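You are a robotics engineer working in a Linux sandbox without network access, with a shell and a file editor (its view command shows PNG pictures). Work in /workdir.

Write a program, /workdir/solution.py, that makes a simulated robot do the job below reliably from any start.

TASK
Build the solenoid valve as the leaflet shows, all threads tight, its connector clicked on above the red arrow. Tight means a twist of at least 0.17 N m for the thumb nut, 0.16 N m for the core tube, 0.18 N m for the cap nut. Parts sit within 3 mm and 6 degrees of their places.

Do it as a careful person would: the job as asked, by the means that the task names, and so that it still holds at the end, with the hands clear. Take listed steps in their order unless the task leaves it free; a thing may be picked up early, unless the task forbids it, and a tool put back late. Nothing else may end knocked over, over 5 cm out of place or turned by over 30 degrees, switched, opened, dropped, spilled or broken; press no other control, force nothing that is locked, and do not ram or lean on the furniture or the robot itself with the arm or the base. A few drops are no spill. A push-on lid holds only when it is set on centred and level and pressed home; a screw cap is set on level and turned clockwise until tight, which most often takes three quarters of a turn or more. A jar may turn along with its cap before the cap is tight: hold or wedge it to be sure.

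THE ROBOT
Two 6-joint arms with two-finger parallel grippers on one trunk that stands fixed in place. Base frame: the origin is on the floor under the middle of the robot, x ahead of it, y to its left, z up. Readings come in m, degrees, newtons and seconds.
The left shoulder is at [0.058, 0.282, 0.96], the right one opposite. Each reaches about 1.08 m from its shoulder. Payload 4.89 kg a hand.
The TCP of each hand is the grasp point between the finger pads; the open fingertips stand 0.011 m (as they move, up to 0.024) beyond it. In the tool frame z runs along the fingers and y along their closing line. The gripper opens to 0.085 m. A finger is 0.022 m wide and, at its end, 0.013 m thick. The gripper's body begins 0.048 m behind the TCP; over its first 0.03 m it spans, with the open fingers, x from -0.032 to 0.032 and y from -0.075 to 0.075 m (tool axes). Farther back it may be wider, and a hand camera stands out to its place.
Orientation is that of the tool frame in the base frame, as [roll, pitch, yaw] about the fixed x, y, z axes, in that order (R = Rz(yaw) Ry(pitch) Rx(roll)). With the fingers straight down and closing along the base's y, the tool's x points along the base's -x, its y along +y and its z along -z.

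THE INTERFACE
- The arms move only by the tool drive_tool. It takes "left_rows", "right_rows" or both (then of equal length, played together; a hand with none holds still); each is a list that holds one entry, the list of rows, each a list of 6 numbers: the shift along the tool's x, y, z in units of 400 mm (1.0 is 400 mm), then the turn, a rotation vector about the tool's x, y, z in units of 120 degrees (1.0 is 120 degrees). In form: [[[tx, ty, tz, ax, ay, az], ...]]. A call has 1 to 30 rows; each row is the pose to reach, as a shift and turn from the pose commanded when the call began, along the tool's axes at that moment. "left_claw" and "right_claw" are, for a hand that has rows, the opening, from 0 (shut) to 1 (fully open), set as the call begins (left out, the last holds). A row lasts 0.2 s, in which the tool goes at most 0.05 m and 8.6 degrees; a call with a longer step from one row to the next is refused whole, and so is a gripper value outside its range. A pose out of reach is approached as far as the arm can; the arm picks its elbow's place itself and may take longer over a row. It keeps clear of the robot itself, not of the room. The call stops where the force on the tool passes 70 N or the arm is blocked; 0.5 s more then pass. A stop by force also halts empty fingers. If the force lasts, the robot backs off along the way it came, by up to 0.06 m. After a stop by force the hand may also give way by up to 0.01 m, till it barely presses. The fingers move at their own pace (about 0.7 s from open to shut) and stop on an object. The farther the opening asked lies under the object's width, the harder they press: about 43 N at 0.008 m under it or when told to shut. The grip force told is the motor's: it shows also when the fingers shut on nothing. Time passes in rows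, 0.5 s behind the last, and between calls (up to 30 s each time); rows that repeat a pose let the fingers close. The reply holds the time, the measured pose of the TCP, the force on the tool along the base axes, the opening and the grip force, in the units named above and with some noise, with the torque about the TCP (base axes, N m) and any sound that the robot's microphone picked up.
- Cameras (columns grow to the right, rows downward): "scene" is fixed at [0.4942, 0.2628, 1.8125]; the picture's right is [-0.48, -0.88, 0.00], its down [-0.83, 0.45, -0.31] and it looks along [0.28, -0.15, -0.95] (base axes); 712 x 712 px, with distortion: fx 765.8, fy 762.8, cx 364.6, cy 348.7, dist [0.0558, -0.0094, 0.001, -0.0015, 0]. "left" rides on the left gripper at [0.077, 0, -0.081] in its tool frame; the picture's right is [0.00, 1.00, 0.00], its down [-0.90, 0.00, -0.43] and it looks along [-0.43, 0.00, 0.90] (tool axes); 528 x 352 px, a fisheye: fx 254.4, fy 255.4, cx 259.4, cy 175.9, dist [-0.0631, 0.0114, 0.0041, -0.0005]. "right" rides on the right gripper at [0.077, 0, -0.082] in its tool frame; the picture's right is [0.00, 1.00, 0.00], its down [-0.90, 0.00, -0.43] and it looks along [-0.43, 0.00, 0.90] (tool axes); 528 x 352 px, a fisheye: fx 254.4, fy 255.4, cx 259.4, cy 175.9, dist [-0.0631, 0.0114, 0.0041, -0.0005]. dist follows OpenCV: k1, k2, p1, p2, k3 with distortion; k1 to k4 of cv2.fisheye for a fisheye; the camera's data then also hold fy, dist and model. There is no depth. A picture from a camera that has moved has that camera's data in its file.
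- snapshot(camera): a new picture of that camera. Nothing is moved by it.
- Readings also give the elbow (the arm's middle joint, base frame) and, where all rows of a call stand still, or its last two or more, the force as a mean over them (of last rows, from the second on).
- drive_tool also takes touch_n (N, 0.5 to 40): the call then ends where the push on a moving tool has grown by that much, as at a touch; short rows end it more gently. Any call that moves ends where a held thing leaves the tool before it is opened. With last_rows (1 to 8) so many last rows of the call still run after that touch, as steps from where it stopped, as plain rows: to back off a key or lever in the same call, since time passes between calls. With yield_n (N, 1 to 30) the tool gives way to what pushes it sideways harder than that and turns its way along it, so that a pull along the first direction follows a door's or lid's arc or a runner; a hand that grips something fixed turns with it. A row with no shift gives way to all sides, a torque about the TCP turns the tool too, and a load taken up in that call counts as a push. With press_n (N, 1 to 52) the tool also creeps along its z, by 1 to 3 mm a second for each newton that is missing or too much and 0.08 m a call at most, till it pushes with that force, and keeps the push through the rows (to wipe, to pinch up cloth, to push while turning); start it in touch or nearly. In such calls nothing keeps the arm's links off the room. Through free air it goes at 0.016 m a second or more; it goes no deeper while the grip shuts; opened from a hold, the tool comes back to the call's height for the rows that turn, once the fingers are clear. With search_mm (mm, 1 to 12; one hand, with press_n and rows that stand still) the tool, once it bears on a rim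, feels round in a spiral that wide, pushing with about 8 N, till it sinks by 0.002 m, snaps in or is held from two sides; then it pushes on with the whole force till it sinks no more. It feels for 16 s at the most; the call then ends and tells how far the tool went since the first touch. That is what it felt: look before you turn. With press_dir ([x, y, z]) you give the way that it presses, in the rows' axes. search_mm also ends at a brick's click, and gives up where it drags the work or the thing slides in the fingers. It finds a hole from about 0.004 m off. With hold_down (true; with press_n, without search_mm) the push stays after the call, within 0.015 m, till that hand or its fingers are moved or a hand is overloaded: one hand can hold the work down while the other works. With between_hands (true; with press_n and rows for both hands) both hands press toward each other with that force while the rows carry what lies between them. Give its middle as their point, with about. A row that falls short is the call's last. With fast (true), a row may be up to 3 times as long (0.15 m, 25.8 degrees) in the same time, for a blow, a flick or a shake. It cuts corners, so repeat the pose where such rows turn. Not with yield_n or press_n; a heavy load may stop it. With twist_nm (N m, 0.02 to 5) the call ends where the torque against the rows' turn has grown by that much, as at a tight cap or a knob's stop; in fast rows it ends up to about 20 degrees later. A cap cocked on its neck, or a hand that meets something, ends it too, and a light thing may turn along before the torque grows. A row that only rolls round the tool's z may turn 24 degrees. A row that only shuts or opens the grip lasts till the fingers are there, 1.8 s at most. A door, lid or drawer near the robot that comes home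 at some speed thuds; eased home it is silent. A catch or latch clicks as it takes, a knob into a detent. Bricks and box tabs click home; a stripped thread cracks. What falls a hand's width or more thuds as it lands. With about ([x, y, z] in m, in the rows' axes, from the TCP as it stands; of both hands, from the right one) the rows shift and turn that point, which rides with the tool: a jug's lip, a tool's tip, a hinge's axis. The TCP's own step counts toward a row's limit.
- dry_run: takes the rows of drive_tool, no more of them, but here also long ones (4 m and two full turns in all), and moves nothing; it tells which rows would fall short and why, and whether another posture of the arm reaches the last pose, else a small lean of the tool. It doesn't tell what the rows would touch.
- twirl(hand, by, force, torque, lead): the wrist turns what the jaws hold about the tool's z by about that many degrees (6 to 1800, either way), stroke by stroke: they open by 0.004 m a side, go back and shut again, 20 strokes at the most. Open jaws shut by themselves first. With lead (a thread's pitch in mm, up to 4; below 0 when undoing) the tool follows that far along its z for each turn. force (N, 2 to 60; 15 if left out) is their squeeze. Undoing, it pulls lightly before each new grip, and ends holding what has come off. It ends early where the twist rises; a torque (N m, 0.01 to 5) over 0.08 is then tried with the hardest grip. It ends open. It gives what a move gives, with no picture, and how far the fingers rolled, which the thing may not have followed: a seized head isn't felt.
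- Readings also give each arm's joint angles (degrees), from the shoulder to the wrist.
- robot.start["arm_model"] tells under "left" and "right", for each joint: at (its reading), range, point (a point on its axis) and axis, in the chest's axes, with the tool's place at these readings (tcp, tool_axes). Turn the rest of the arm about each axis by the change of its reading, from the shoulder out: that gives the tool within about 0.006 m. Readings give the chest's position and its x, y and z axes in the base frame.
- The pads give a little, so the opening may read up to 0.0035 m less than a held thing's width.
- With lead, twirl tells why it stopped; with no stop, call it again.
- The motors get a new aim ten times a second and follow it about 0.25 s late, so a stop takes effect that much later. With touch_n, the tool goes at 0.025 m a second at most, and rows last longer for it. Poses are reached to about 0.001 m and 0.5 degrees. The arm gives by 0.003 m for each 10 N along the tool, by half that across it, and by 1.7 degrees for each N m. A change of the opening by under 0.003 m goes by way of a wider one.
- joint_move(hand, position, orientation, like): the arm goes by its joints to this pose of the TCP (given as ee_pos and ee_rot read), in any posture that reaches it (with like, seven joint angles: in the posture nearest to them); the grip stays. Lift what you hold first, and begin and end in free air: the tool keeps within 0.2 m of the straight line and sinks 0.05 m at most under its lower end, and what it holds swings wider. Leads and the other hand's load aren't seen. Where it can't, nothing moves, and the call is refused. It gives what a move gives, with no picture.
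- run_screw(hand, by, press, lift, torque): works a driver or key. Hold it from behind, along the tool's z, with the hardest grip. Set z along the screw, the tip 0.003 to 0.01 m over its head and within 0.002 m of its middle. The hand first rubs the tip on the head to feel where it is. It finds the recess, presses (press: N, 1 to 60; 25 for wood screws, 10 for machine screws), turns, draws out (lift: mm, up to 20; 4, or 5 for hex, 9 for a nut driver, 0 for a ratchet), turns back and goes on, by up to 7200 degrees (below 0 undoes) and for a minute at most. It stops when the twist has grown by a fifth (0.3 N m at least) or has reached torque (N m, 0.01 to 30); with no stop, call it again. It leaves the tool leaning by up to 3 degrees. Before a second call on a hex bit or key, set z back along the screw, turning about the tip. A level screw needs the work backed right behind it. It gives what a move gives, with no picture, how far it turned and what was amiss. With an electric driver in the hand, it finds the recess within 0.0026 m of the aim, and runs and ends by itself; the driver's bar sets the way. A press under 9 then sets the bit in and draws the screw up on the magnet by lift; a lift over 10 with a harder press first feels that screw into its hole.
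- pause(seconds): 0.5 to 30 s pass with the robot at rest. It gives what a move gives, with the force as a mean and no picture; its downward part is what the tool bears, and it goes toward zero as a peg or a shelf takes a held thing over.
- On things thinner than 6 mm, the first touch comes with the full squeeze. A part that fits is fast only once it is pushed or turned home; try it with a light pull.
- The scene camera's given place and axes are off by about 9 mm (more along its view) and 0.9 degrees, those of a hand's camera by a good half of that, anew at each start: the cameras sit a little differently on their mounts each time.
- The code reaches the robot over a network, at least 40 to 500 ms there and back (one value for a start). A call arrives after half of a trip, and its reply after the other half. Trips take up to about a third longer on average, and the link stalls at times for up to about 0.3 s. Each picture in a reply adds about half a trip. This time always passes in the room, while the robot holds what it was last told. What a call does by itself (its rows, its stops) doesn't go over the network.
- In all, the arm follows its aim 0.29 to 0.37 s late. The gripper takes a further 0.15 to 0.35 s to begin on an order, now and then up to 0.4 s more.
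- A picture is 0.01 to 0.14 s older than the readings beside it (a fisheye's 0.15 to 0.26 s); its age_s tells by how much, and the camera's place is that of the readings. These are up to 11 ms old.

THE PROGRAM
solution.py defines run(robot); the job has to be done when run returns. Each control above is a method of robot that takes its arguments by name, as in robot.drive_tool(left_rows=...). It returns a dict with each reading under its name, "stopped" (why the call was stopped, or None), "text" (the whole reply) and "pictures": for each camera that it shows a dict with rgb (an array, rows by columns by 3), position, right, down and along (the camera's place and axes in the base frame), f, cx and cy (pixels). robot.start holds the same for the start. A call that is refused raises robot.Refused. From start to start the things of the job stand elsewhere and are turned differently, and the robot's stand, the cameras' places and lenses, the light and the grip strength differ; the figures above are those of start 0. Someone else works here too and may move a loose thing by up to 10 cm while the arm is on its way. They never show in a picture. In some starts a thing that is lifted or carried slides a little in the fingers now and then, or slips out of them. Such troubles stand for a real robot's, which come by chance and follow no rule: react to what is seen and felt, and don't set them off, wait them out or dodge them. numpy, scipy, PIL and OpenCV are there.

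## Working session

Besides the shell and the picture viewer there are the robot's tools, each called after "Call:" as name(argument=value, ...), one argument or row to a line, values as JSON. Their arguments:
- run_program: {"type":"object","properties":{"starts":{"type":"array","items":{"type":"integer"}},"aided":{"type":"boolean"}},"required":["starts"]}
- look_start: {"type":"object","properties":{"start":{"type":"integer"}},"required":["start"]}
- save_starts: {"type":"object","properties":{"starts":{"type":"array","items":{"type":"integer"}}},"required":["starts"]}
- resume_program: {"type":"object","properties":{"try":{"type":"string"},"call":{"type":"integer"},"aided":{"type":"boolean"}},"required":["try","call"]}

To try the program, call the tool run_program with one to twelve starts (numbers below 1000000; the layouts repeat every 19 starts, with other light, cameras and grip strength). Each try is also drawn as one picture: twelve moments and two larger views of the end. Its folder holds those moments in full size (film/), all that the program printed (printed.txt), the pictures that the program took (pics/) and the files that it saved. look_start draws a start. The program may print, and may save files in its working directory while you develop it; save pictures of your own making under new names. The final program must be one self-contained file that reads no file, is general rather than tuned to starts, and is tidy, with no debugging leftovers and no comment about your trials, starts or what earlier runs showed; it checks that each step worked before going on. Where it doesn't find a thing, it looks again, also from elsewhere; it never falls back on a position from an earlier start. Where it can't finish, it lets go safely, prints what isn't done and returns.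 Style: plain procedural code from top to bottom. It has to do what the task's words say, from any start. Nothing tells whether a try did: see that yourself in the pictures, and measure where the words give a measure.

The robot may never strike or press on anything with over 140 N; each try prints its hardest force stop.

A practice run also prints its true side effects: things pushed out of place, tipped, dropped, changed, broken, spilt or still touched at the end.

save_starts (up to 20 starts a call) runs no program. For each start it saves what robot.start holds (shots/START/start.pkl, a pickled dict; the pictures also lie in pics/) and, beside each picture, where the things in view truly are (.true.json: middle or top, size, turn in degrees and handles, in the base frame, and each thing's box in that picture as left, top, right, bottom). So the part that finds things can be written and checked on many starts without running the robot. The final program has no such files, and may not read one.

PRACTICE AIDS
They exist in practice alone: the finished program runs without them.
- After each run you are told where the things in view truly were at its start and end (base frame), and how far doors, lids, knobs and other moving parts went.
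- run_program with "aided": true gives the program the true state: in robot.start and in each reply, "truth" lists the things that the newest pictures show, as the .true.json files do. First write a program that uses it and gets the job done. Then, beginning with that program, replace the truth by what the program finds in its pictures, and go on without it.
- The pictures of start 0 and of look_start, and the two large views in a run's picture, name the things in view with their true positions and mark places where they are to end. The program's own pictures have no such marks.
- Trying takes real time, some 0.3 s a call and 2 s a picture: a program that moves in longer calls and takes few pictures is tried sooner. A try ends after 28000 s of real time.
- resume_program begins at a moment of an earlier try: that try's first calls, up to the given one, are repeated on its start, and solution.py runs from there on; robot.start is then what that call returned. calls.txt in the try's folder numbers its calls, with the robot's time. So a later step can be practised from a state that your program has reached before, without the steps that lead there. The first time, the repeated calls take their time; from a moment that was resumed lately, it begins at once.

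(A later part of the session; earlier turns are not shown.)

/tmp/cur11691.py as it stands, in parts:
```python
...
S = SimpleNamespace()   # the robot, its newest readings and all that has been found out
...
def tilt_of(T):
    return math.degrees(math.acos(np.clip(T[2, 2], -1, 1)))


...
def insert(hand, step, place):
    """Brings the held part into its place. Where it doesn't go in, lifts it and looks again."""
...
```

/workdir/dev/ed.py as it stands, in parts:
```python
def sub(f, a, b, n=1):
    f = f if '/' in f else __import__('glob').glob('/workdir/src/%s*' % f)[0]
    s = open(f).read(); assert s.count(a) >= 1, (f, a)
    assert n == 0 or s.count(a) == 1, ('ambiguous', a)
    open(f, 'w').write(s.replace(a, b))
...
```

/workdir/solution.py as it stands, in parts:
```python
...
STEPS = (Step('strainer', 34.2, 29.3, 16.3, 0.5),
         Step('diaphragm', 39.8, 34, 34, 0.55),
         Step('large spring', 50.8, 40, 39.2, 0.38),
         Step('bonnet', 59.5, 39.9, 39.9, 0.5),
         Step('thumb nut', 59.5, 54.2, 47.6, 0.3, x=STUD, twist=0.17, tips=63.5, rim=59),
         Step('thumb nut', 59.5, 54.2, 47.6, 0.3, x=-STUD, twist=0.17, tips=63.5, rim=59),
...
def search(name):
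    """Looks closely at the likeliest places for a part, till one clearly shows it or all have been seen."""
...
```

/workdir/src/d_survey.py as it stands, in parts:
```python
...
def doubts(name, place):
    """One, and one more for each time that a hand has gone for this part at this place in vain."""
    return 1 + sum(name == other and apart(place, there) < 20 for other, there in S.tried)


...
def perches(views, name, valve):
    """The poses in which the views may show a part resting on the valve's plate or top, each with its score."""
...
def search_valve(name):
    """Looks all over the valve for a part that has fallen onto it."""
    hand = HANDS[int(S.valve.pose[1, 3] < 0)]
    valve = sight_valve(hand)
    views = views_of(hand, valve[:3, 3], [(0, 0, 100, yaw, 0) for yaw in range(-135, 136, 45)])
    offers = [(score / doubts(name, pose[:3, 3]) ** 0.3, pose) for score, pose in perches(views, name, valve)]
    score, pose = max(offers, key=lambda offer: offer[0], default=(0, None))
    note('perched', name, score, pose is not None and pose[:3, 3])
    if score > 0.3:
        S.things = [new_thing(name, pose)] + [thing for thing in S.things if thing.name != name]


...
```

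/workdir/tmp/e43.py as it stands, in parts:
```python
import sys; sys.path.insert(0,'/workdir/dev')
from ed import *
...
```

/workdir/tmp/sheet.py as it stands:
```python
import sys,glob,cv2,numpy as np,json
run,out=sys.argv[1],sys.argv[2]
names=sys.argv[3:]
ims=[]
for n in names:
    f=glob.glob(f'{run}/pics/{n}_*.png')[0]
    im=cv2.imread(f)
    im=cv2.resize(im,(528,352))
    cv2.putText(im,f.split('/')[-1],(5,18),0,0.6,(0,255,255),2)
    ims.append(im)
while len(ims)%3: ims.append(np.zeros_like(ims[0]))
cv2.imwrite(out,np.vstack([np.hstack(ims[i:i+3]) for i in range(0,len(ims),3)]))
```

```bash
cd /workdir && sed -n 1,260p src/e_hold.py; sed -n 76,100p runs/027_start144/calls.txt | cut -c1-160; cat runs/027_start144/printed.txt
```

```text
# ---------------------------------------------------------------- taking and setting down

def grip_prism(part):
    return SHAPES[part.name][GRIPS[part.name][0] if tilt_of(part.pose) < 15 else 0]


def grip_axis(part):
    """Which of its axes, x or y, the fingers close along on a square part."""
    axis = int(part.name in ('valve body', 'bonnet'))
    return axis if abs(part.pose[2, axis]) < 0.2 else 1 - axis


def grip_width(part):
    return 2 * grip_prism(part)[2 + grip_axis(part)]


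def grip_yaws(part):
    """The tool's yaws at which the fingers close squarely on a part."""
    axis = part.pose[:3, 2]
    if not is_round(grip_prism(part)):
        across = part.pose[:3, grip_axis(part)]
    elif abs(axis[2]) < 0.97:
        across = np.cross(axis, (0, 0, 1))
    else:
        return np.arange(-220, 221, 10)
    return math.degrees(math.atan2(across[1], across[0])) + np.arange(-450, 451, 180) if abs(across[2]) < 0.2 else []


def grip_at(part, yaw, lean, turn=0):
    """The best stance of this yaw and lean to hold a part, and how good a hold it is. With turn, the part is to be
    set down with the tool leaning so much more: fingertips that then stand out below it make it fall that far."""
    prism, tip = grip_prism(part), tip_reach(grip_width(part))
    axes = tool_at((0, 0, 0, yaw, lean))[:3, :3]
    corners = np.array([(-11, 0, tip), (11, 0, tip)]) @ axes.T
    points = apply(part.pose, cloud(SHAPES[part.name], 3))
    lowest = points[:, 2].min() + (GRIPS[part.name][1] if tilt_of(part.pose) < 15 else 1.8)
    line = apply(part.pose, np.outer(np.arange(prism[5], prism[6], 0.5), (0, 0, 1)))
    places = np.r_[line.mean(0)[:2], lowest - corners[:, 2].min()] + np.outer(np.arange(-50, 51), heading(yaw))

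    def on_pads(points, edge):
        local = (points - places[:, None]) @ axes
        return (abs(local[..., 0]) < 11 + edge) & (local[..., 2] < tip + edge) & (local[..., 2] > tip - 37), local
    touching, local = on_pads(line, -0.5)
    worth = np.minimum(touching.sum(1) / 2, 9) - 0.2 * abs((local[..., 0] * touching).sum(1) / (touching.sum(1) + 1e-6))
    worth -= 0.3 * np.maximum(abs(np.arange(-50, 51) + tip * math.sin(math.radians(lean))) - 12, 0)
    wider = abs((points - line[0]) @ axes[:, 1]) > grip_width(part) / 2 + 1.2
    worth[on_pads(points[wider], 0)[0].any(1)] = -99
    if turn:
        up = axes @ tool_at((0, 0, 0, yaw, lean + turn))[2, :3]
        worth -= 0.7 * np.maximum((points @ up).min() + 1.8 - ((places[:, None] + corners) @ up).min(1), 0)
    return np.r_[places[worth.argmax()], yaw, lean], worth.max()


def grip_room(hand, stance, width, maps):
    """The open hand's room at a grip, less 4 mm for each time that the fingers have met something there."""
    balks = sum(apart(stance, other) < 25 and abs(wrap(stance[3] - other[3], 180)) < 25 for other in S.balked)
    return max(room(hand, stance, width + PLAY, maps) - 4 * balks, 0)


def has_left(view, thing):
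    """Whether a view shows bare mat where a thing near it should be."""
    mask = silhouette(view, shape_of(thing), thing.pose) > view.fingers
    return in_sight(view, middle_of(thing))[1] and mask.sum() > 200 and view.mat[mask].mean() > 0.8 and \
        support([view], shape_of(thing), thing.pose) < 0.1


def examine(hand, part, stance):
    """Looks closely at a part, at last from over a stance, to make sure of what it is and to learn just how it lies.
    After a mishap it may have fallen over, and so is seen from all round."""
    perch = apply(part.pose, cloud(SHAPES[part.name], 3))[:, 2].min() - S.level[hand]
    perch, wary = perch * (perch > 4.5), S.sweeps > 1 or tilt_of(part.pose) > 15
    place = np.r_[middle_of(part)[:2], S.level[hand] + perch]
    over = stance + (0, 0, max(prism[6] for prism in SHAPES[part.name]) / 2 + 12, 0, 0)
    above = over + np.r_[77 * heading(stance[3]), 0, 0]
    if stance[4] or room(hand, above + (0, 0, 40, 0, 0), 85, terrain()) < 8:
        above = over + np.r_[-45 * heading(bearing(hand, stance)), 0, 0] + (0, 0, 20, 0, 0)
    views = views_round(hand, place) if wary else [view_from(hand, above)]
    wide = min(85, part.width + PLAY + 25)
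    travel(hand, over, wide if room(hand, over, wide, terrain([part])) else part.width + PLAY)
    views.append(look(hand))
    others = [thing for thing in S.things if thing is not part]
    for thing in others if not S.troubles else ():
        if any(has_left(view, thing) for view in views):
            raise Trouble(f'the {thing.name} is not where it was')
    set_aside(views, [] if perch else others)
    pose = identify(views, part.name, place, 12, wary)
    if pose is None or has_left(views[-1], new_thing(part.name, pose)):
        raise Trouble(f'the {part.name} is not where it seemed to be')
    part.pose = pose
    note('found', part.name, part.pose[:3, 3], round(yaw_of(part.pose), 1), round(tilt_of(part.pose)))


def take(hand, part, stance):
    """Goes down round a part and grips it."""
    width = part.width
    travel(hand, stance + (0, 0, 6, 0, 0), width + PLAY)
    centre(hand, np.zeros(3), stance, 1.0)
    for _ in range(2):
        shift(hand, (0, 0, stance[2] - tool(hand)[2, 3]), 5, touch_n=5)
        if tool(hand)[2, 3] < stance[2] + 1.5:
            break
    if tool(hand)[2, 3] > stance[2] + 2.5:
        S.balked.append(stance)
        raise Trouble(f'the fingers met something at the {part.name}')
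    set_fingers(hand, width - 9)
    part.in_tool, part.width = inv(tool(hand)) @ part.pose, gap(hand)
    part.in_tool[1, 3] = (inv(tool_at(stance)) @ part.pose)[1, 3]
    note('held', part.name, part.in_tool[:3, 3], gap(hand), S.last[hand + '_finger_force'])
    if not -3.5 < gap(hand) - width < 2.5:
        set_fingers(hand, width + PLAY)
        raise Trouble(f'the {part.name} is not gripped as meant')
    S.held[hand] = part


def let_go(hand):
    """Takes the weight off the fingers and opens them."""
    part, S.held[hand] = S.held[hand], None
    if force(hand)[2] > 3:
        shift(hand, (0, 0, 0.3 * force(hand)[2]))
    part.pose = tool(hand) @ part.in_tool
    set_fingers(hand, part.width + 9)


def free_spots(part, builders):
    """Places with room for a part, the handiest first: near to it, and in good reach of an arm that can build it."""
    free = cv2.distanceTransform(np.uint8(heights([part]) == 0), cv2.DIST_L2, 5)[::10, ::10] * CELL
    spots = GROUND[::10, ::10] + (0, 0, S.table)
    long, wide = (max(prism[side] for prism in SHAPES[part.name]) for side in (2, 3))
    good = (free > wide + 22) & (spots[..., 0] > 650) & (abs(spots[..., 1]) < 450)
    good[good] = [any(reaches(hand, np.r_[spot + (0, 0, 90), 0, 0], 35) for hand in builders)
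                  for spot in spots[good]]
    cost = norm(spots - middle_of(part)) - 6 * np.minimum(free, long + 55) + 3 * np.maximum(720 - spots[..., 0], 0)
    return spots[good][cost[good].argsort()]


def set_down_stances(hand, part, yaw_now, lean, spots, maps):
    """Stances of this lean that bring a held part down on one of the spots, the handiest first."""
    for least in (12, 4):
        for spot in spots[:150:3]:
            for yaw in yaw_now + np.array([0, 30, -30, 60, -60, 90, -90, 130, -130, 180, -180]):
                axes = tool_at((0, 0, 0, yaw, lean))
                points = apply(axes @ part.in_tool, cloud(SHAPES[part.name], 3))
                tips = apply(axes, np.array([(x, 0, tip_reach(part.width)) for x in (-11, 11)]))
                sink = min(points[:, 2].min(), tips[:, 2].min() - 1.5)
                stance = np.r_[spot - np.r_[points.mean(0)[:2], sink], yaw, lean]
                if reaches(hand, stance + (0, 0, 20, 0, 0), 3) and \
                        room(hand, stance, part.width + 9, maps, part) >= least:
                    yield stance


def landing(name, pose):
    """The pose in which a part comes to rest when it is let go just over the bench."""
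    points = cloud(SHAPES[name], 3)
    if tilt_of(pose) < 50:
        level = frame(turn=(0, 0, yaw_of(pose)))
        pose = frame(apply(pose, points).mean(0) - apply(level, points).mean(0)) @ level
    return frame((0, 0, S.table - apply(pose, points)[:, 2].min())) @ pose


def set_down(hand, stance):
    """Carries the held part to a stance and lets it go there, once the bench bears it."""
    part = S.held[hand]
    travel(hand, stance + (0, 0, 10, 0, 0))
    shift(hand, (0, 0, stance[2] - 1 - tool(hand)[2, 3]), 2, touch_n=4)
    check_grip(hand)
    note('set down', part.name, tool(hand)[2, 3] - stance[2])
    let_go(hand)
    part.pose = landing(part.name, part.pose)


def proper_grips(part):
    """Grips to set a part down elsewhere, and more upright if it can be: worth, stance, width and change of lean."""
    tilt, points = tilt_of(part.pose), cloud(SHAPES[part.name], 3)
    tipping = math.degrees(math.atan2(points[points[:, 2] < 1, 0].max(), points[:, 2].mean()))
    goals = [] if tilt < 15 else [(0, 0), (tipping / 3, 2), (tipping * 0.6, 4)] + \
        [(tilt_of(rest), 12) for rest in rest_poses(part.name) if 15 < tilt_of(rest) < tilt - 25]
    for yaw in grip_yaws(part)[::1 if tilt < 175 else 2]:
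        ahead = math.degrees(math.atan2(part.pose[:3, 2] @ heading(yaw), part.pose[2, 2]))
        for turn, cost in [(0, 25)] + [(sign * (abs(ahead) - goal), cost) for goal, cost in goals
                                       for sign in ((1, -1) if tilt > 175 else (np.sign(ahead),))]:
            for lean in range(-66, 40, 6) if turn else (0, -15, -25, -35, -43, -50, -57, 15, 28):
                if -67 < lean + turn < 40:
                    stance, worth = grip_at(part, yaw, lean, turn)
                    if worth > 1.5:
                        yield worth - cost, stance, grip_width(part), turn


def makeshift_grips(part):
    """The like for a part that is hemmed in: along either of its level axes, off its middle, or higher up."""
    points, yaws = apply(part.pose, cloud(SHAPES[part.name], 1.5)), np.array(grip_yaws(part))
    for yaw, lean, high, aside in product(np.r_[yaws, yaws + 90] if len(yaws) < 9 else yaws[::3], (0, 28, -25),
                                          (1.8, 5, 9, 13, 17.5, 22), (0, 4, -4, 8, -8)):
        axes = tool_at((0, 0, 0, yaw, lean))[:3, :3]
        tips = np.r_[points.mean(0)[:2], points[:, 2].min() + high + 11 * abs(axes[2, 0])] + aside * heading(yaw)
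        local = (points - tips) @ axes
        near, firm = (local[(abs(local[:, 0]) < 11 + edge) & (local[:, 2] < edge)] for edge in (1.5, -3))
        width = np.ptp(firm[:, 1]) if len(firm) else 85
        if width < 85 - PLAY and width > np.ptp(near[:, 1]) - 0.5 and local[:, 2].min() > -60:
            a, b = (firm[abs(firm[:, 1] - end) < 0.5].mean(0) for end in (firm[:, 1].min(), firm[:, 1].max()))
            if norm((a - b)[::2]) < 0.3 * width:
                stance = np.r_[tips + axes @ (0, firm[:, 1].min() + width / 2, -tip_reach(width)), yaw, lean]
                yield min(-(a + b)[2], 12) / 2 - abs(aside) / 3, stance, width, 0


def restagings(part, grips, builders, maps):
    """Hands, grips and stances to set down at, that leave a part in a builder's reach; the best first."""
    spots, offers = free_spots(part, builders), []
    for (worth, stance, width, turn), hand in product(grips, HANDS):
        space = reaches(hand, stance + (0, 0, 30, 0, 0)) and grip_room(hand, stance, width, maps)
        if space:
            ease = 4 * reaches(hand, stance, 12) - abs(stance[4]) / 15 - abs(stance[3] - stance_of(hand)[3]) / 150
            offers.append((worth + 3 * math.log(space) + ease, hand, stance, width, turn))
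    offers.sort(key=lambda offer: -offer[0])
    for _, hand, stance, width, turn in offers[:12] + [offer for offer in offers[12:] if not offer[4]][:4]:
        part.in_tool, part.width = inv(tool_at(stance)) @ part.pose, width
        for goal in islice(set_down_stances(hand, part, stance[3], stance[4] + turn, spots, maps), 0, 60, 4):
            yield hand, stance, goal
76 225.6 s drive_tool
77 227.6 s drive_tool
78 227.8 s snapshot
79 231.6 s drive_tool
80 233.8 s drive_tool
81 236.6 s drive_tool
82 242.1 s drive_tool
83 243.6 s drive_tool
84 243.9 s snapshot
85 247.0 s drive_tool
86 247.3 s snapshot
87 250.5 s drive_tool
88 250.8 s snapshot
89 253.9 s drive_tool
90 254.1 s snapshot
91 261.1 s drive_tool
92 261.3 s snapshot
93 264.6 s drive_tool
94 264.9 s snapshot
95 268.4 s drive_tool
96 268.8 s snapshot
97 274.4 s drive_tool
98 277.8 s drive_tool
99 278.1 s snapshot
100 280.9 s drive_tool
Mishap at the strainer: the left hand was stopped: stopped in row 12 (left hand): the held thing left the tool; the commanded pose is now the measured one.
Mishap at the strainer: the strainer has not been seen.
Mishap at the strainer: the strainer has not been seen.
Mishap at the strainer: the strainer has not been seen.
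Mishap at the strainer: the strainer has not been seen.
Mishap at the strainer: the strainer has not been seen.
Mishap at the strainer: the strainer has not been seen.
Mishap at the strainer: the strainer has not been seen.
Not done: strainer, diaphragm, large spring, bonnet, thumb nut, thumb nut, plunger, small spring, core tube, coil, coil ring, cap nut, connector
```

```bash
cd /workdir && python3 - <<'E'
import sys; sys.path.insert(0,'/workdir/dev')
from ed import *
sub('d','''    offers = [(score / doubts(name, pose[:3, 3]) ** 0.3, pose) for score, pose in perches(views, name, valve)]
''','''    offers = [(score * (1 if tilt_of(pose) < 15 else 0.7) / doubts(name, pose[:3, 3]) ** 0.3, pose)
              for score, pose in perches(views, name, valve)]
''')
E
cat > tmp/stop1.py <<'E'
_build = build
def build(step):
    if S.done >= 1 or S.last['t'] > 1000: raise SystemExit('enough')
    return _build(step)
E
dev/mk.sh tmp/stop1.py; grep -n "def doubts" -A6 src/d_survey.py; sed -n 215,400p src/d_survey.py
```

```text
1813 solution.py
191:def doubts(name, place):
192-    """One, and one more for each time that a hand has gone for this part at this place in vain."""
193-    return 1 + sum(name == other and apart(place, there) < 20 for other, there in S.tried)
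194-
195-
196-def recognise(views, things, wanted, least):
197-    """Adds to the things those wanted parts that seem to stand on the bench, the likeliest first.
        alone = all(apart(middle, middle_of(other)) > 18 for other in things)
        if score > least / (1 + again) and name in wanted and alone:
            wanted.remove(name)
            things.append(thing)
            note('seen', name, round(score, 2), pose[:3, 3], round(yaw_of(pose)), round(tilt_of(pose)))


def clutter_of(seen, bare, things):
    """How high to take all else on the bench to be: like the leaflet, it rises behind its front edge.
    A patch that only hugs a known thing is that thing's shadow."""
    beside = np.zeros_like(bare)
    for thing in things:
        points = apply(thing.pose, cloud(shape_of(thing), 2))
        covered = np.zeros(bare.shape, np.uint8)
        covered[cells(points)] = 1
        beside |= cv2.distanceTransform(1 - covered, cv2.DIST_L2, 5) * CELL < 16 + 0.3 * np.ptp(points[:, 2])
    unknown = np.uint8(~bare & (seen | (grown(np.uint8(beside), 8) == 0)) & np.maximum.accumulate(bare, 0))
    patches = cv2.connectedComponents(cv2.morphologyEx(unknown, cv2.MORPH_OPEN, np.ones((4, 4))))[1]
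    unknown = np.isin(patches, patches[(patches > 0) & ~beside])
    rows = np.arange(len(GROUND))[:, None]
    depth = (rows - np.maximum.accumulate(np.where(unknown, 0, rows), 0)) * CELL
    unseen = {step.name for step in STEPS[S.done:]} - {thing.name for thing in things}
    tallest = max([45] + [prism[6] for name in unseen for prism in SHAPES[name]])
    return np.float32(unknown * np.minimum(15 + 1.9 * depth, np.where(GROUND[..., 0] > 850, 280, tallest)))


def sweep(hand, number):
    """Pictures of a hand's half of the bench; each sweep looks from other places."""
    side, aside, height = SIDE[hand], (0, 70, -50)[number % 3], S.table + (160, 140, 180)[number % 3]
    end = 520 if hand == 'left' else -S.wall - 200
    plan = [(660, y, 90) for y in np.linspace(end, 30, 4)] + [(850, y, -90) for y in np.linspace(100, end - 40, 3)]
    return [view_from(hand, (x, side * (y + aside), height, side * (yaw - aside / 2), 0)) for x, y, yaw in plan]


def view_from(hand, stance):
    """A picture from a stance, or from as near to it as the arm gets freely."""
    stance, maps = np.array(stance, float), terrain()
    for _ in range(60):
        raised = stance + (0, 0, 40, 0, 0)
        if reaches(hand, raised, 4) and room(hand, raised, 85, maps) >= 12:
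            break
        way, facing = (480, 270 * SIDE[hand]) - stance[:2], bearing(hand, stance) + 11 * SIDE[hand]
        stance[:3] += (*12 * way / norm(way), 6 * (stance[2] < S.table + 260))
        stance[3] = np.clip(stance[3], facing - 150, facing + 150)
    travel(hand, stance)
    return look(hand)


def find_wall():
    """A wall stands just beyond the bench's right end, which shows as a long straight edge."""
    ys, borne, count = np.arange(-850, -450, 1.5), 0, 8
    lines = np.stack(np.meshgrid(np.arange(630, 1000, 5.0), ys, [S.table]), -1)[:, :, 0]
    for x, height in ((740, 230), (780, 150), (680, 190)):
        view = view_from('right', (x, -320, S.table + height, 0, 0))
        uv, sighted = in_sight(view, lines)
        along = np.gradient(uv, axis=1)
        double = 2 * np.arctan2(along[..., 0], -along[..., 1])
        borne += ((sample(view.field, uv) * np.dstack([np.cos(double), np.sin(double)])).sum(2) * sighted).sum(1)
        count += sighted.sum(1)
        score = borne / count
        end = ys[score.argmax()]
        note('wall', end, score.max(), score[abs(ys - end) > 12].max())
        if score.max() > 0.1 + 1.3 * score[abs(ys - end) > 12].max():
            S.wall = end - 55
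            return
    raise Trouble('the end of the bench is not to be seen')


def find_valve(views):
    """Looks for the valve in the views, and tells whether it is there. Its arrow is taken to face as before."""
    found = []
    recognise(views, found, ['valve body'], 0.28)
    if found:
        turned = S.valve.pose is not None and abs(wrap(yaw_of(found[0].pose) - yaw_of(S.valve.pose))) > 90
        S.valve.pose, S.sighted = found[0].pose @ frame(turn=(0, 0, 180 * turned)), {}
    return bool(found)


def leads(name):
    """The patches of the last sweep that no sure thing explains, the likeliest to be this part first."""
    offers, places, reach = [], [], 8 + np.ptp(cloud(SHAPES[name], 3), axis=0).max() / 3.5
    for place, radius in lumps(*ground_cover(S.swept, [thing for thing in S.as_swept if thing.sure])):
        views = nearest(S.swept, place, 3)
        if radius < 35 and views:
            pose, weight = weigh(views, name, place, rest_poses(name), reach)
            weight = (3 + max(weight, 0) / math.sqrt(len(views))) * (1 + len(could_be(views, place, [name])))
            offers.append((weight / doubts(name, place), middle_of(new_thing(name, pose))))
    for _, place in sorted(offers, key=lambda offer: -offer[0]):
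        if place[0] > 610 and all(apart(place, other) > 20 for other in places):
            places.append(np.r_[place[:2], S.table])
    return places


def search_bench(name):
    """Looks closely at the likeliest places for a part, till one clearly shows it. Tells whether it was found."""
    found = []
    for place in leads(name)[:5]:
        close = views_round(HANDS[int(place[1] < 0)], place)
        set_aside(close, [thing for thing in S.things if thing.sure])
        part = new_thing(name, identify(close, name, place, 20, True))
        note('searched', name, place, part.pose is not None)
        if part.pose is not None and could_be(close, np.r_[middle_of(part)[:2], S.table], [name]):
            score = support(close, SHAPES[name], part.pose) * looks_fit(close, name, SHAPES[name], part.pose)
            note('scored', score, doubts(name, place))
            if score > 0.2:
                found.append((score / doubts(name, place) ** 0.3, part, close))
                if found[-1][0] > 0.33:
                    break
                continue
        S.tried.append((name, place))
    if found:
        _, part, close = max(found, key=lambda f: f[0])
        S.things, S.as_swept = ([part] + [thing for thing in things if thing.sure or thing.name != name and
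                                          apart(middle_of(thing), middle_of(part)) > 14]
                                for things in (S.things, S.as_swept))
        S.clutter = clutter_of(*ground_cover(S.swept + close, S.as_swept), S.as_swept)
    return bool(found)


def perches(views, name, valve):
    """The poses in which the views may show a part resting on the valve's plate or top, each with its score."""
    shape, solid, points = SHAPES[name], shape_of(S.valve) + (PORTS,), cloud(SHAPES[name], 3)
    top = max(prism[6] for prism in solid if 50 < prism[2] < 70)
    ledges = [(x, y, 7.5) for x, y in product(range(-72, 73, 24), (-38, 38))] + \
        [(x, y, top) for x, y in product(range(-48, 49, 24), (-14, 14))]
    set_aside(views, [])
    for ledge, rest in product(np.array(ledges), rest_poses(name)):
        clear = [view for view in nearest(views, apply(valve, ledge), 4)
                 if not hidden(solid, ledge[None] + (0, 0, 14), apply(inv(valve), camera(view)[:3, 3]))[0]]
        for pose in placings(clear, shape, apply(valve, ledge), rest, 15) if len(clear) > 1 else ():
            pose = refined(clear, shape, pose)
            local = apply(inv(valve) @ pose, points)
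            if inside(solid, np.r_[local.mean(0)[:2], ledge[2] - 1]) and not inside(solid, local, 1.5).any():
                yield support(clear, shape, pose, [(solid, valve)]) * looks_fit(clear, name, shape, pose), pose


def search_valve(name):
    """Looks all over the valve for a part that has fallen onto it."""
    hand = HANDS[int(S.valve.pose[1, 3] < 0)]
    valve = sight_valve(hand)
    views = views_of(hand, valve[:3, 3], [(0, 0, 100, yaw, 0) for yaw in range(-135, 136, 45)])
    offers = [(score * (1 if tilt_of(pose) < 15 else 0.7) / doubts(name, pose[:3, 3]) ** 0.3, pose)
              for score, pose in perches(views, name, valve)]
    score, pose = max(offers, key=lambda offer: offer[0], default=(0, None))
    note('perched', name, score, pose is not None and pose[:3, 3])
    if score > 0.3:
        S.things = [new_thing(name, pose)] + [thing for thing in S.things if thing.name != name]


def survey():
    """Finds the valve and all parts that are still to be built, and maps what else stands on the bench."""
    if S.wall == GROUND[0, 0, 1]:
        find_wall()
    views = [view for hand in HANDS for view in sweep(hand, S.sweeps)]
    S.sweeps += 1
    half = len(views) // 2
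    if not (find_valve(views) if S.calibrated else find_valve(views[:half]) or find_valve(views[half:])):
        raise Trouble('the valve body is not to be seen')
    things, wanted = [S.valve], ['block'] + [step.name for step in STEPS[S.done:]]
    if not S.calibrated:
        S.things, S.clutter = things, np.maximum(clutter_of(*ground_cover(views, things), things), 80)
        calibrate()
    for least in (SURE, SURE, 0.16):
        recognise(views, things, wanted, least)
    S.things, S.clutter = things, clutter_of(*ground_cover(views, things), things)
    S.swept, S.as_swept = views, [copy(thing) for thing in things]


def arrow_side(views, pose):
    """1 if the red arrow shows on the -y side of this pose of the valve, -1 if on the other, 0 if on neither."""
    patch, counts = np.array([(x, y, 7.5) for x in range(-12, 13) for y in range(-47, -29)]), [0, 0]
    for view in views:
        for side in (0, 1):
            uv, sighted = in_sight(view, apply(pose @ frame(turn=(0, 0, 180 * side)), patch))
            tints = tint(sample(view.rgb, uv[None])[0])
            counts[side] += (sighted & (tints[:, 0] > 0.55) & (tints[:, 0] + tints[:, 1] > 0.35)).sum()
    note('arrow', *counts)
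    return int(counts[0] > 3 * counts[1] + 30) - int(counts[1] > 3 * counts[0] + 30)


def views_of(hand, place, plan):
    """Pictures from stances given as distance ahead and aside, height, yaw and lean, as the arm faces a place."""
    facing = bearing(hand, place) + 9 * SIDE[hand]
    return [view_from(hand, (*(place + ahead * heading(facing) + aside * heading(facing + 90) + (0, 0, height)),
                             facing + yaw, lean)) for ahead, aside, height, yaw, lean in plan]
```

Call:
resume_program(
  try="027_start144",
  call=83,
)

```text
start 144: the program ran to its end; ended at 1009 s after 251 calls; force stops 0; side effects: none; picture: runs/028_start144/film.png
truly, at the start (base frame, m): valve body middle [0.78, -0.051, 0.77], turned -97.0 degrees; strainer middle [0.69, -0.092, 0.748], turned -147.0 degrees; diaphragm middle [0.88, -0.008, 0.748], turned -70.0 degrees; large spring middle [0.786, 0.252, 0.748], turned 171.0 degrees; valve bonnet middle [0.772, 0.143, 0.755], turned 175.0 degrees; plunger middle [1.099, -0.252, 0.759], turned 130.0 degrees; small spring middle [0.8, -0.272, 0.747], turned -19.0 degrees; valve coil middle [0.927, -0.156, 0.761], turned -20.0 degrees; coil ring middle [0.754, -0.281, 0.744], turned -55.0 degrees; thumb nut middle [0.712, 0.212, 0.751], turned 117.0 degrees; thumb nut middle [0.943, 0.029, 0.751], turned -94.0 degrees; core tube middle [0.868, -0.238, 0.777], turned 24.0 degrees; cap nut middle [0.675, -0.257, 0.747], turned -106.0 degrees; connector middle [0.989, -0.278, 0.755], turned 59.0 degrees
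truly, at the end (base frame, m): valve body middle [0.78, -0.051, 0.77], turned -97.0 degrees; strainer middle [0.681, 0.07, 0.748], turned -145.0 degrees; diaphragm middle [0.88, -0.008, 0.748], turned -70.0 degrees; large spring middle [0.786, 0.252, 0.748], turned 171.0 degrees; valve bonnet middle [0.772, 0.143, 0.755], turned 175.0 degrees; plunger middle [1.099, -0.252, 0.759], turned 130.0 degrees; small spring middle [0.8, -0.272, 0.747], turned -19.0 degrees; valve coil middle [0.927, -0.156, 0.761], turned -20.0 degrees; coil ring middle [0.754, -0.281, 0.744], turned -55.0 degrees; thumb nut middle [0.712, 0.212, 0.751], turned 117.0 degrees; thumb nut middle [0.943, 0.029, 0.751], turned -94.0 degrees; core tube middle [0.868, -0.238, 0.777], turned 24.0 degrees; cap nut middle [0.675, -0.257, 0.747], turned -106.0 degrees; connector middle [0.989, -0.278, 0.755], turned 59.0 degrees; wire reel middle [1.2, -0.47, 0.78], turned -70.0 degrees
Mishap at the strainer: the strainer has not been seen.
Mishap at the strainer: the strainer is not where it seemed to be.
Traceback (most recent call last):
  File "solution.py", line 1806, in run
    _run(Spy(robot))
    ~~~~^^^^^^^^^^^^
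  File "solution.py", line 1731, in run
    build(STEPS[S.done])
    ~~~~~^^^^^^^^^^^^^^^
  File "solution.py", line 1812, in build
    if S.done >= 1 or S.last['t'] > 1000: raise SystemExit('enough')
                                          ^^^^^^^^^^^^^^^^^^^^^^^^^^
SystemExit: enough
```

```bash
cd /workdir; grep '^#' runs/028_start144/log.txt | grep -v ' seen ' | cut -c1-200; ls runs/028_start144/pics | tail -22
```

```text
# [3 248s] wall -661.0 0.58 0.15 
# [50 371s] calibrated left [779.32 -50.71 739.52] 83.24 [-3.6   0.5   2.58] [0.67 0.67 0.71 0.69 0.7  0.72 0.73 0.7 ] [0.05 0.01 0.05] 
# [50 371s] arrow 0 89 
# [68 418s] calibrated right [780.01 -51.24 739.62] -96.96 [ 7.47 -4.19  4.31] [0.71 0.76 0.73 0.73 0.68 0.71 0.72 0.76] [ 0.74 -0.2  -0.69] 
# [68 418s] arrow 112 0 
# [75 470s] examined strainer 2.14 0.22 0.39 [ 21.42 -12.53  -5.73  -0.94 -16.21 -42.12] 
# [75 470s] searched strainer [658.39 519.66 740.  ] False 
# [82 494s] examined strainer 12.04 0.34 0.26 [ 45.97   0.99 -65.38 -36.27  -7.24  32.27 128.84   2.83   0.68] 
# [82 494s] searched strainer [1099.63 -255.31  740.  ] False 
# [89 521s] examined strainer 15.56 0.27 0.98 [  1.18 -35.04 -35.11  -0.12 -11.   -29.14 -42.18  96.43] 
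# [89 521s] searched strainer [946.5  32.4 740. ] False 
# [96 545s] examined strainer -6.61 0.16 0.47 [-13.81 -54.69 -15.92  42.18 -14.59 -19.74 -31.01 -31.9 ] 
# [96 545s] searched strainer [ 806.68 -273.65  740.  ] False 
# [103 570s] examined strainer 0.08 0.29 0.0 [] 
# [103 570s] searched strainer [1110.98  341.92  740.  ] False 
# [140 687s] examined strainer 6.5 0.23 0.89 [] 
# [140 687s] searched strainer [637.47  56.67 740.  ] False 
# [146 706s] examined strainer 5.83 0.25 0.41 [] 
# [146 706s] searched strainer [637.27 523.47 740.  ] False 
# [152 723s] examined strainer -6.63 0.16 0.86 [] 
# [152 723s] searched strainer [637.36 471.63 740.  ] False 
# [159 745s] examined strainer -5.45 0.17 0.91 [] 
# [159 745s] searched strainer [ 621.66 -447.56  740.  ] False 
# [165 762s] examined strainer 15.26 0.28 0.8 [] 
# [165 762s] searched strainer [ 948.17 -166.03  740.  ] True 
# [174 786s] sighted right [779.93 -51.24 739.62] -96.99 0.73 
# [174 786s] arrow 90 0 
# [189 818s] perched strainer 0.54 [741.65 -52.65 747.12] 
# [189 818s] plan strainer restage left [733.79 -51.21 773.13 -10.     0.  ] None [672.13   1.45 766.02 -10.     0.  ] 
# [199 868s] examined strainer 85.83 0.54 0.58 [-168.09] 
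# [199 868s] found strainer [740.97 -51.82 747.12] -0.0 0 
# [199 868s] plan strainer restage left [733.1  -50.38 773.13 -10.     0.  ] None [672.13   1.45 766.02 -10.     0.  ] 
# [204 891s] held strainer [-9.48 -0.06 26.14] 17.2 32.2 
# [206 897s] set down strainer -1.02 
# [207 899s] plan strainer build right [683.66   0.42 774.71   0.     0.  ] 20.0 None 
# [219 932s] examined strainer 10.47 0.23 0.91 [  2.52 -91.79 -90.99 -13.89 -19.68 -33.8  -32.13 -37.51 -49.23] 
# [219 932s] TROUBLE strainer the strainer is not where it seemed to be 
# rss 417 cpu 333
359_left.json
359_left.png
361_left.json
361_left.png
363_left.json
363_left.png
365_left.json
365_left.png
368_right.json
368_right.png
371_right.json
371_right.png
373_right.json
373_right.png
375_right.json
375_right.png
377_right.json
377_right.png
379_right.json
379_right.png
381_right.json
381_right.png
```

```bash
cd /workdir && python3 dev/final.py; nproc; for r in runs/02[3-8]_*; do echo $r $(stat -c %y $r/printed.txt | cut -c12-19) $(ls -tr $r/pics | head -1 | xargs -I{} stat -c %y $r/pics/{} | cut -c12-19) $(ls -t $r/pics | head -1 | xargs -I{} stat -c %y $r/pics/{} | cut -c12-19) calls $(wc -l < $r/calls.txt) pics $(ls $r/pics | grep -c png); done; grep -n -E '^(20[3-9]|21[0-9]) ' runs/028_start144/log.txt | cut -c1-210; python3 tmp/sheet.py runs/028_start144 tmp/s28.png 365 368 371 375 379 381
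```

```text
1717 lines; longest 120 ; over 120: 0
2
runs/023_start107 00:26:27 00:00:00 00:00:00 calls 963 pics 206
runs/023_start114 00:20:27 00:00:00 00:00:00 calls 836 pics 156
runs/023_start85 00:19:24 00:00:00 00:00:00 calls 822 pics 147
runs/023_start99 00:21:37 00:00:00 00:00:00 calls 817 pics 172
runs/024_start100 01:16:32 00:00:00 00:00:00 calls 271 pics 73
runs/024_start101 01:22:11 00:00:00 00:00:00 calls 287 pics 77
runs/024_start102 01:20:41 00:00:00 00:00:00 calls 353 pics 80
runs/024_start103 01:23:21 00:00:00 00:00:00 calls 351 pics 107
runs/024_start104 01:16:54 00:00:00 00:00:00 calls 262 pics 67
runs/024_start107 01:24:00 00:00:00 00:00:00 calls 343 pics 85
runs/024_start109 01:17:16 00:00:00 00:00:00 calls 324 pics 73
runs/024_start111 01:22:38 00:00:00 00:00:00 calls 373 pics 85
runs/024_start114 01:29:05 00:00:00 00:00:00 calls 400 pics 111
runs/024_start96 01:22:39 00:00:00 00:00:00 calls 353 pics 101
runs/024_start97 01:21:59 00:00:00 00:00:00 calls 368 pics 109
runs/024_start99 01:26:09 00:00:00 00:00:00 calls 327 pics 76
runs/025_start102 01:45:05 00:00:00 00:00:00 calls 322 pics 89
runs/025_start104 01:44:37 00:00:00 00:00:00 calls 232 pics 58
runs/025_start111 02:04:20 00:00:00 00:00:00 calls 280 pics 100
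runs/025_start113 01:44:37 00:00:00 00:00:00 calls 231 pics 58
runs/025_start117 01:44:59 00:00:00 00:00:00 calls 298 pics 79
runs/025_start118 01:45:06 00:00:00 00:00:00 calls 289 pics 82
runs/025_start83 01:45:40 00:00:00 00:00:00 calls 239 pics 59
runs/025_start89 01:45:05 00:00:00 00:00:00 calls 273 pics 67
runs/025_start98 01:44:34 00:00:00 00:00:00 calls 242 pics 58
runs/026_start119 03:00:20 00:00:00 00:00:00 calls 721 pics 140
runs/026_start120 02:55:26 00:00:00 00:00:00 calls 615 pics 136
runs/026_start121 03:01:08 00:00:00 00:00:00 calls 682 pics 204
runs/026_start122 03:01:57 00:00:00 00:00:00 calls 717 pics 188
runs/026_start123 02:58:26 00:00:00 00:00:00 calls 700 pics 137
runs/026_start124 02:57:13 00:00:00 00:00:00 calls 621 pics 149
runs/026_start125 03:11:30 00:00:00 00:00:00 calls 1043 pics 234
runs/026_start126 02:59:07 00:00:00 00:00:00 calls 660 pics 186
runs/026_start127 02:58:55 00:00:00 00:00:00 calls 688 pics 186
runs/026_start128 03:00:34 00:00:00 00:00:00 calls 719 pics 184
runs/026_start129 03:21:00 00:00:00 00:00:00 calls 1205 pics 329
runs/026_start130 02:55:27 00:00:00 00:00:00 calls 605 pics 144
runs/027_start131 05:05:37 00:00:00 00:00:00 calls 977 pics 234
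runs/027_start132 04:31:55 00:00:00 00:00:00 calls 626 pics 137
runs/027_start133 04:47:57 00:00:00 00:00:00 calls 867 pics 203
runs/027_start134 04:44:29 00:00:00 00:00:00 calls 750 pics 207
runs/027_start135 04:29:07 00:00:00 00:00:00 calls 582 pics 140
runs/027_start136 04:30:20 00:00:00 00:00:00 calls 639 pics 142
runs/027_start137 04:35:22 00:00:00 00:00:00 calls 671 pics 178
runs/027_start143 04:33:06 00:00:00 00:00:00 calls 652 pics 148
runs/027_start144 04:34:27 00:00:00 00:00:00 calls 584 pics 270
runs/027_start145 04:34:07 00:00:00 00:00:00 calls 641 pics 168
runs/027_start148 04:42:42 00:00:00 00:00:00 calls 780 pics 210
runs/027_start149 04:31:54 00:00:00 00:00:00 calls 627 pics 144
runs/028_start144 05:34:31 00:00:00 00:00:00 calls 334 pics 108
262:203 888.7 drive l {'touch_n': 5} 10 [ 0.2 -0.1 44.4  0.   0.   0. ] -> [731.4 -50.7 773.2] [179.9, 0.3, 170.0] F [0.9, -0.3, -0.2] T [0.0, 0.02, -0.03] g 29.2 0.1  
263:204 890.6 drive l {'left_claw': 0.104} 3 [0. 0. 0. 0. 0. 0.] -> [731.4 -50.7 773.2] [179.9, 0.3, 170.0] F [0.19, -0.31, -0.07] T [0.0, 0.0, 0.0] g 17.2 32.2  
265:205 894.3 drive l  13 [67.4 41.1 -5.6  0.1  0.3  0. ] -> [673.9   2.1 779.3] [179.7, -0.1, 170.1] F [0.04, 0.15, -0.14] T [0.04, 0.01, -0.02] g 17.2 32.3  
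266:206 897.0 drive l {'touch_n': 4} 9 [-0.  -0.1 14.3  0.   0.   0. ] -> [674.3   2.  765. ] [179.7, -0.1, 170.1] F [-0.2, 0.0, 1.5] T [-0.02, -0.04, 0.04] g 17.2 32.3  
268:207 898.8 drive l {'left_claw': 0.308} 3 [0. 0. 0. 0. 0. 0.] -> [674.5   1.9 764.2] [-179.9, -0.3, 170.1] F [0.1, -0.14, 0.81] T [0.01, -0.03, 0.0] g 26.3 0.0  
270:208 900.7 drive l  2 [  0.1  -0.  -18.3   0.    0.    0. ] -> [673.9   2.2 781.9] [-179.8, -0.3, 170.0] F [-0.2, 0.0, 0.4] T [-0.02, -0.01, 0.01] g 26.3 0.2  
271:209 903.1 drive l {'left_claw': 1.0} 3 [0. 0. 0. 0. 0. 0.] -> [673.9   2.2 781.9] [-179.8, -0.3, 170.0] F [-0.12, 0.15, -0.18] T [0.0, 0.03, -0.01] g 85.3 0.3  
272:210 907.6 drive l  18 [ 306.8  329.  -197.6   -0.2   -0.3  -10. ] -> [430.6 380.3 982. ] [179.9, 0.3, 179.8] F [-0.72, 1.02, 0.13] T [0.02, 0.02, -0.02] g 85.3 0.0  
273:211 912.7 drive r  20 [-325.7  412.1  150.5   -0.    -0.   -25.1] -> [755.6  33.7 829.3] [179.9, 0.0, -155.0] F [0.36, 0.48, -0.01] T [-0.02, 0.0, 0.0] g 85.1 0.2  
274:212 912.7 snap r 
275:213 917.5 drive r  16 [79.3 20.2 14.7  0.1 -0.1 90. ] -> [675.5  17.  814.8] [179.8, 0.2, 115.0] F [-0.23, -0.01, -0.01] T [0.01, 0.0, -0.02] g 85.1 0.0  
276:214 917.5 snap r 
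277:215 924.8 drive r  28 [ -38.5    0.4    0.3   -0.3    0.3 -180. ] -> [691.4 -17.  814.1] [179.7, 0.0, -65.4] F [0.0, 0.2, 0.0] T [0.02, 0.0, 0.03] g 85.1 0.0  
278:216 924.8 snap r 
279:217 930.3 drive r  20 [-19.1  -0.3  19.    0.2  -0.3 114.6] -> [684.4   0.7 795.5] [179.9, 0.0, -179.9] F [-0.13, 0.35, -0.18] T [0.01, 0.02, -0.03] g 85.1 0.1  
280:218 932.3 drive r {'right_claw': 0.635} 3 [0. 0. 0. 0. 0. 0.] -> [684.4   0.7 795.5] [179.9, 0.0, -179.9] F [-0.09, 0.07, -0.21] T [0.01, 0.0, -0.01] g 54.2 0.0  
281:219 932.3 snap r 
```

View /workdir/tmp/s28.png

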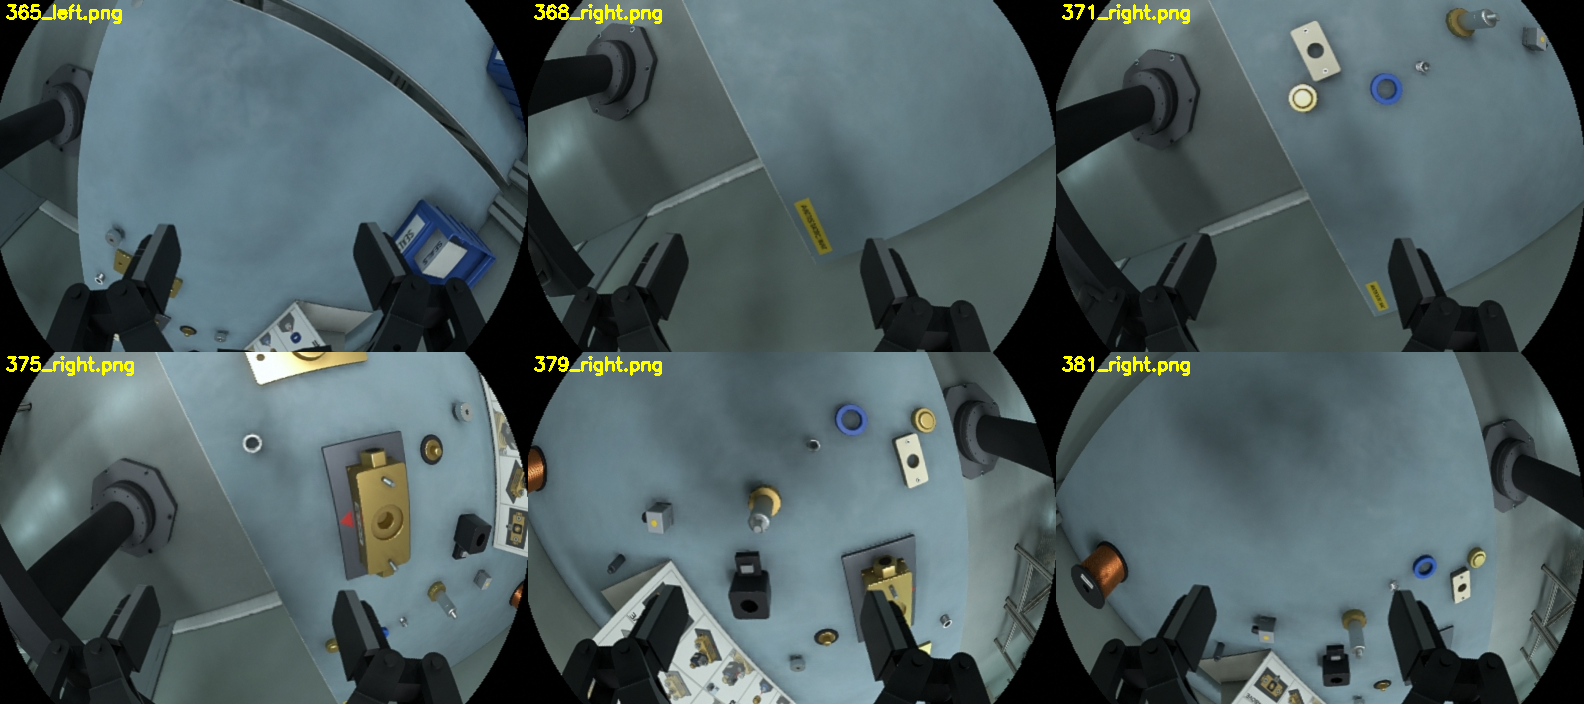

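```bash
cd /workdir && grep -n "^def refined" -A14 solution.py; grep -n "^def drive" -A8 solution.py; grep -n "S.table *=\|S.table," solution.py | head -5; python3 - <<'E'
import re,glob
lv=[];sz=[]
for f in glob.glob('/workdir/runs/02[0-5]_*/log.txt'):
    for l in open(f):
        if not l.startswith('#'): continue
        m=re.search(r'calibrated \w+ \[([^\]]*)\]',l)
        if m: lv.append(float(m.group(1).split()[2]))
        m=re.search(r'seen ([a-z ]+) [\d.]+ \[([^\]]*)\] (-?\d+) (\d+)',l)
        if m and m.group(4)=='0': sz.append(float(m.group(2).split()[2]))
print(len(lv),min(lv),max(lv),len(sz),min(sz),max(sz))
E
```

```text
800:def refined(views, shape, pose):
801-    return fit(views, shape, slide(views, shape, pose, 4)[0], (3, 3, 0, 0, 0, 8 * turns(shape, pose)), (3, 2, 1.5, 1))
802-
803-
804-def weigh(views, name, place, rests, reach):
805-    """A part's best pose near a place in close views, and the weight of all the edges that speak for it."""
806-    shape = SHAPES[name]
807-    poses = [refined(views, shape, pose) for rest in rests for pose in placings(views, shape, place, rest, reach)]
808-    weights = [(edge_scores(views, shape, pose) - 0.2).sum() * (1 if tilt_of(pose) < 5 else 0.8) for pose in poses]
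809-    pose = poses[np.argmax(weights)]
810-    return pose, max(weights) * looks_fit(views, name, shape, pose)
811-
812-
813-def identify(views, name, place, reach, may_lie):
814-    """The pose in which close views show a part near a place; None if they show nothing there, or another thing."""
422:def drive(hand, steps, opening=None, **stops):
423-    """Plays poses given relative to the tool; tells why the call stopped early, if it did."""
424-    rows = [[*(T[:3, 3] / 400), *(Rotation.from_matrix(T[:3, :3]).as_rotvec(degrees=True) / 120)] for T in steps]
425-    order = {hand + '_rows': [np.round(rows, 7).tolist()]}
426-    if opening is not None:
427-        order[hand + '_claw'] = float(np.clip(opening / 85, 0, 1))
428-    S.last = S.robot.drive_tool(**order, **stops)
429-    heard = ' '.join(line for line in S.last['text'].split('\n') if line.startswith('heard'))
430-    S.snapped |= 'snap' in heard or 'click' in heard
114 738.37 741.14 1233 740.0 740.0
```

```bash
cd /workdir && python3 dev/final.py && cp solution.py tmp/solution_029_clean.py && cat >> solution.py <<'E'


import time as _time
_BEGUN, _drive = _time.time(), drive


def drive(*args, **named):
    if _time.time() - _BEGUN > 4150:
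        print('Practice time limit reached at step', STEPS[min(S.done, len(STEPS) - 1)].name)
        raise SystemExit
    return _drive(*args, **named)
E
python3 -c "import ast;ast.parse(open('solution.py').read())"
```

```text
1717 lines; longest 120 ; over 120: 0
```

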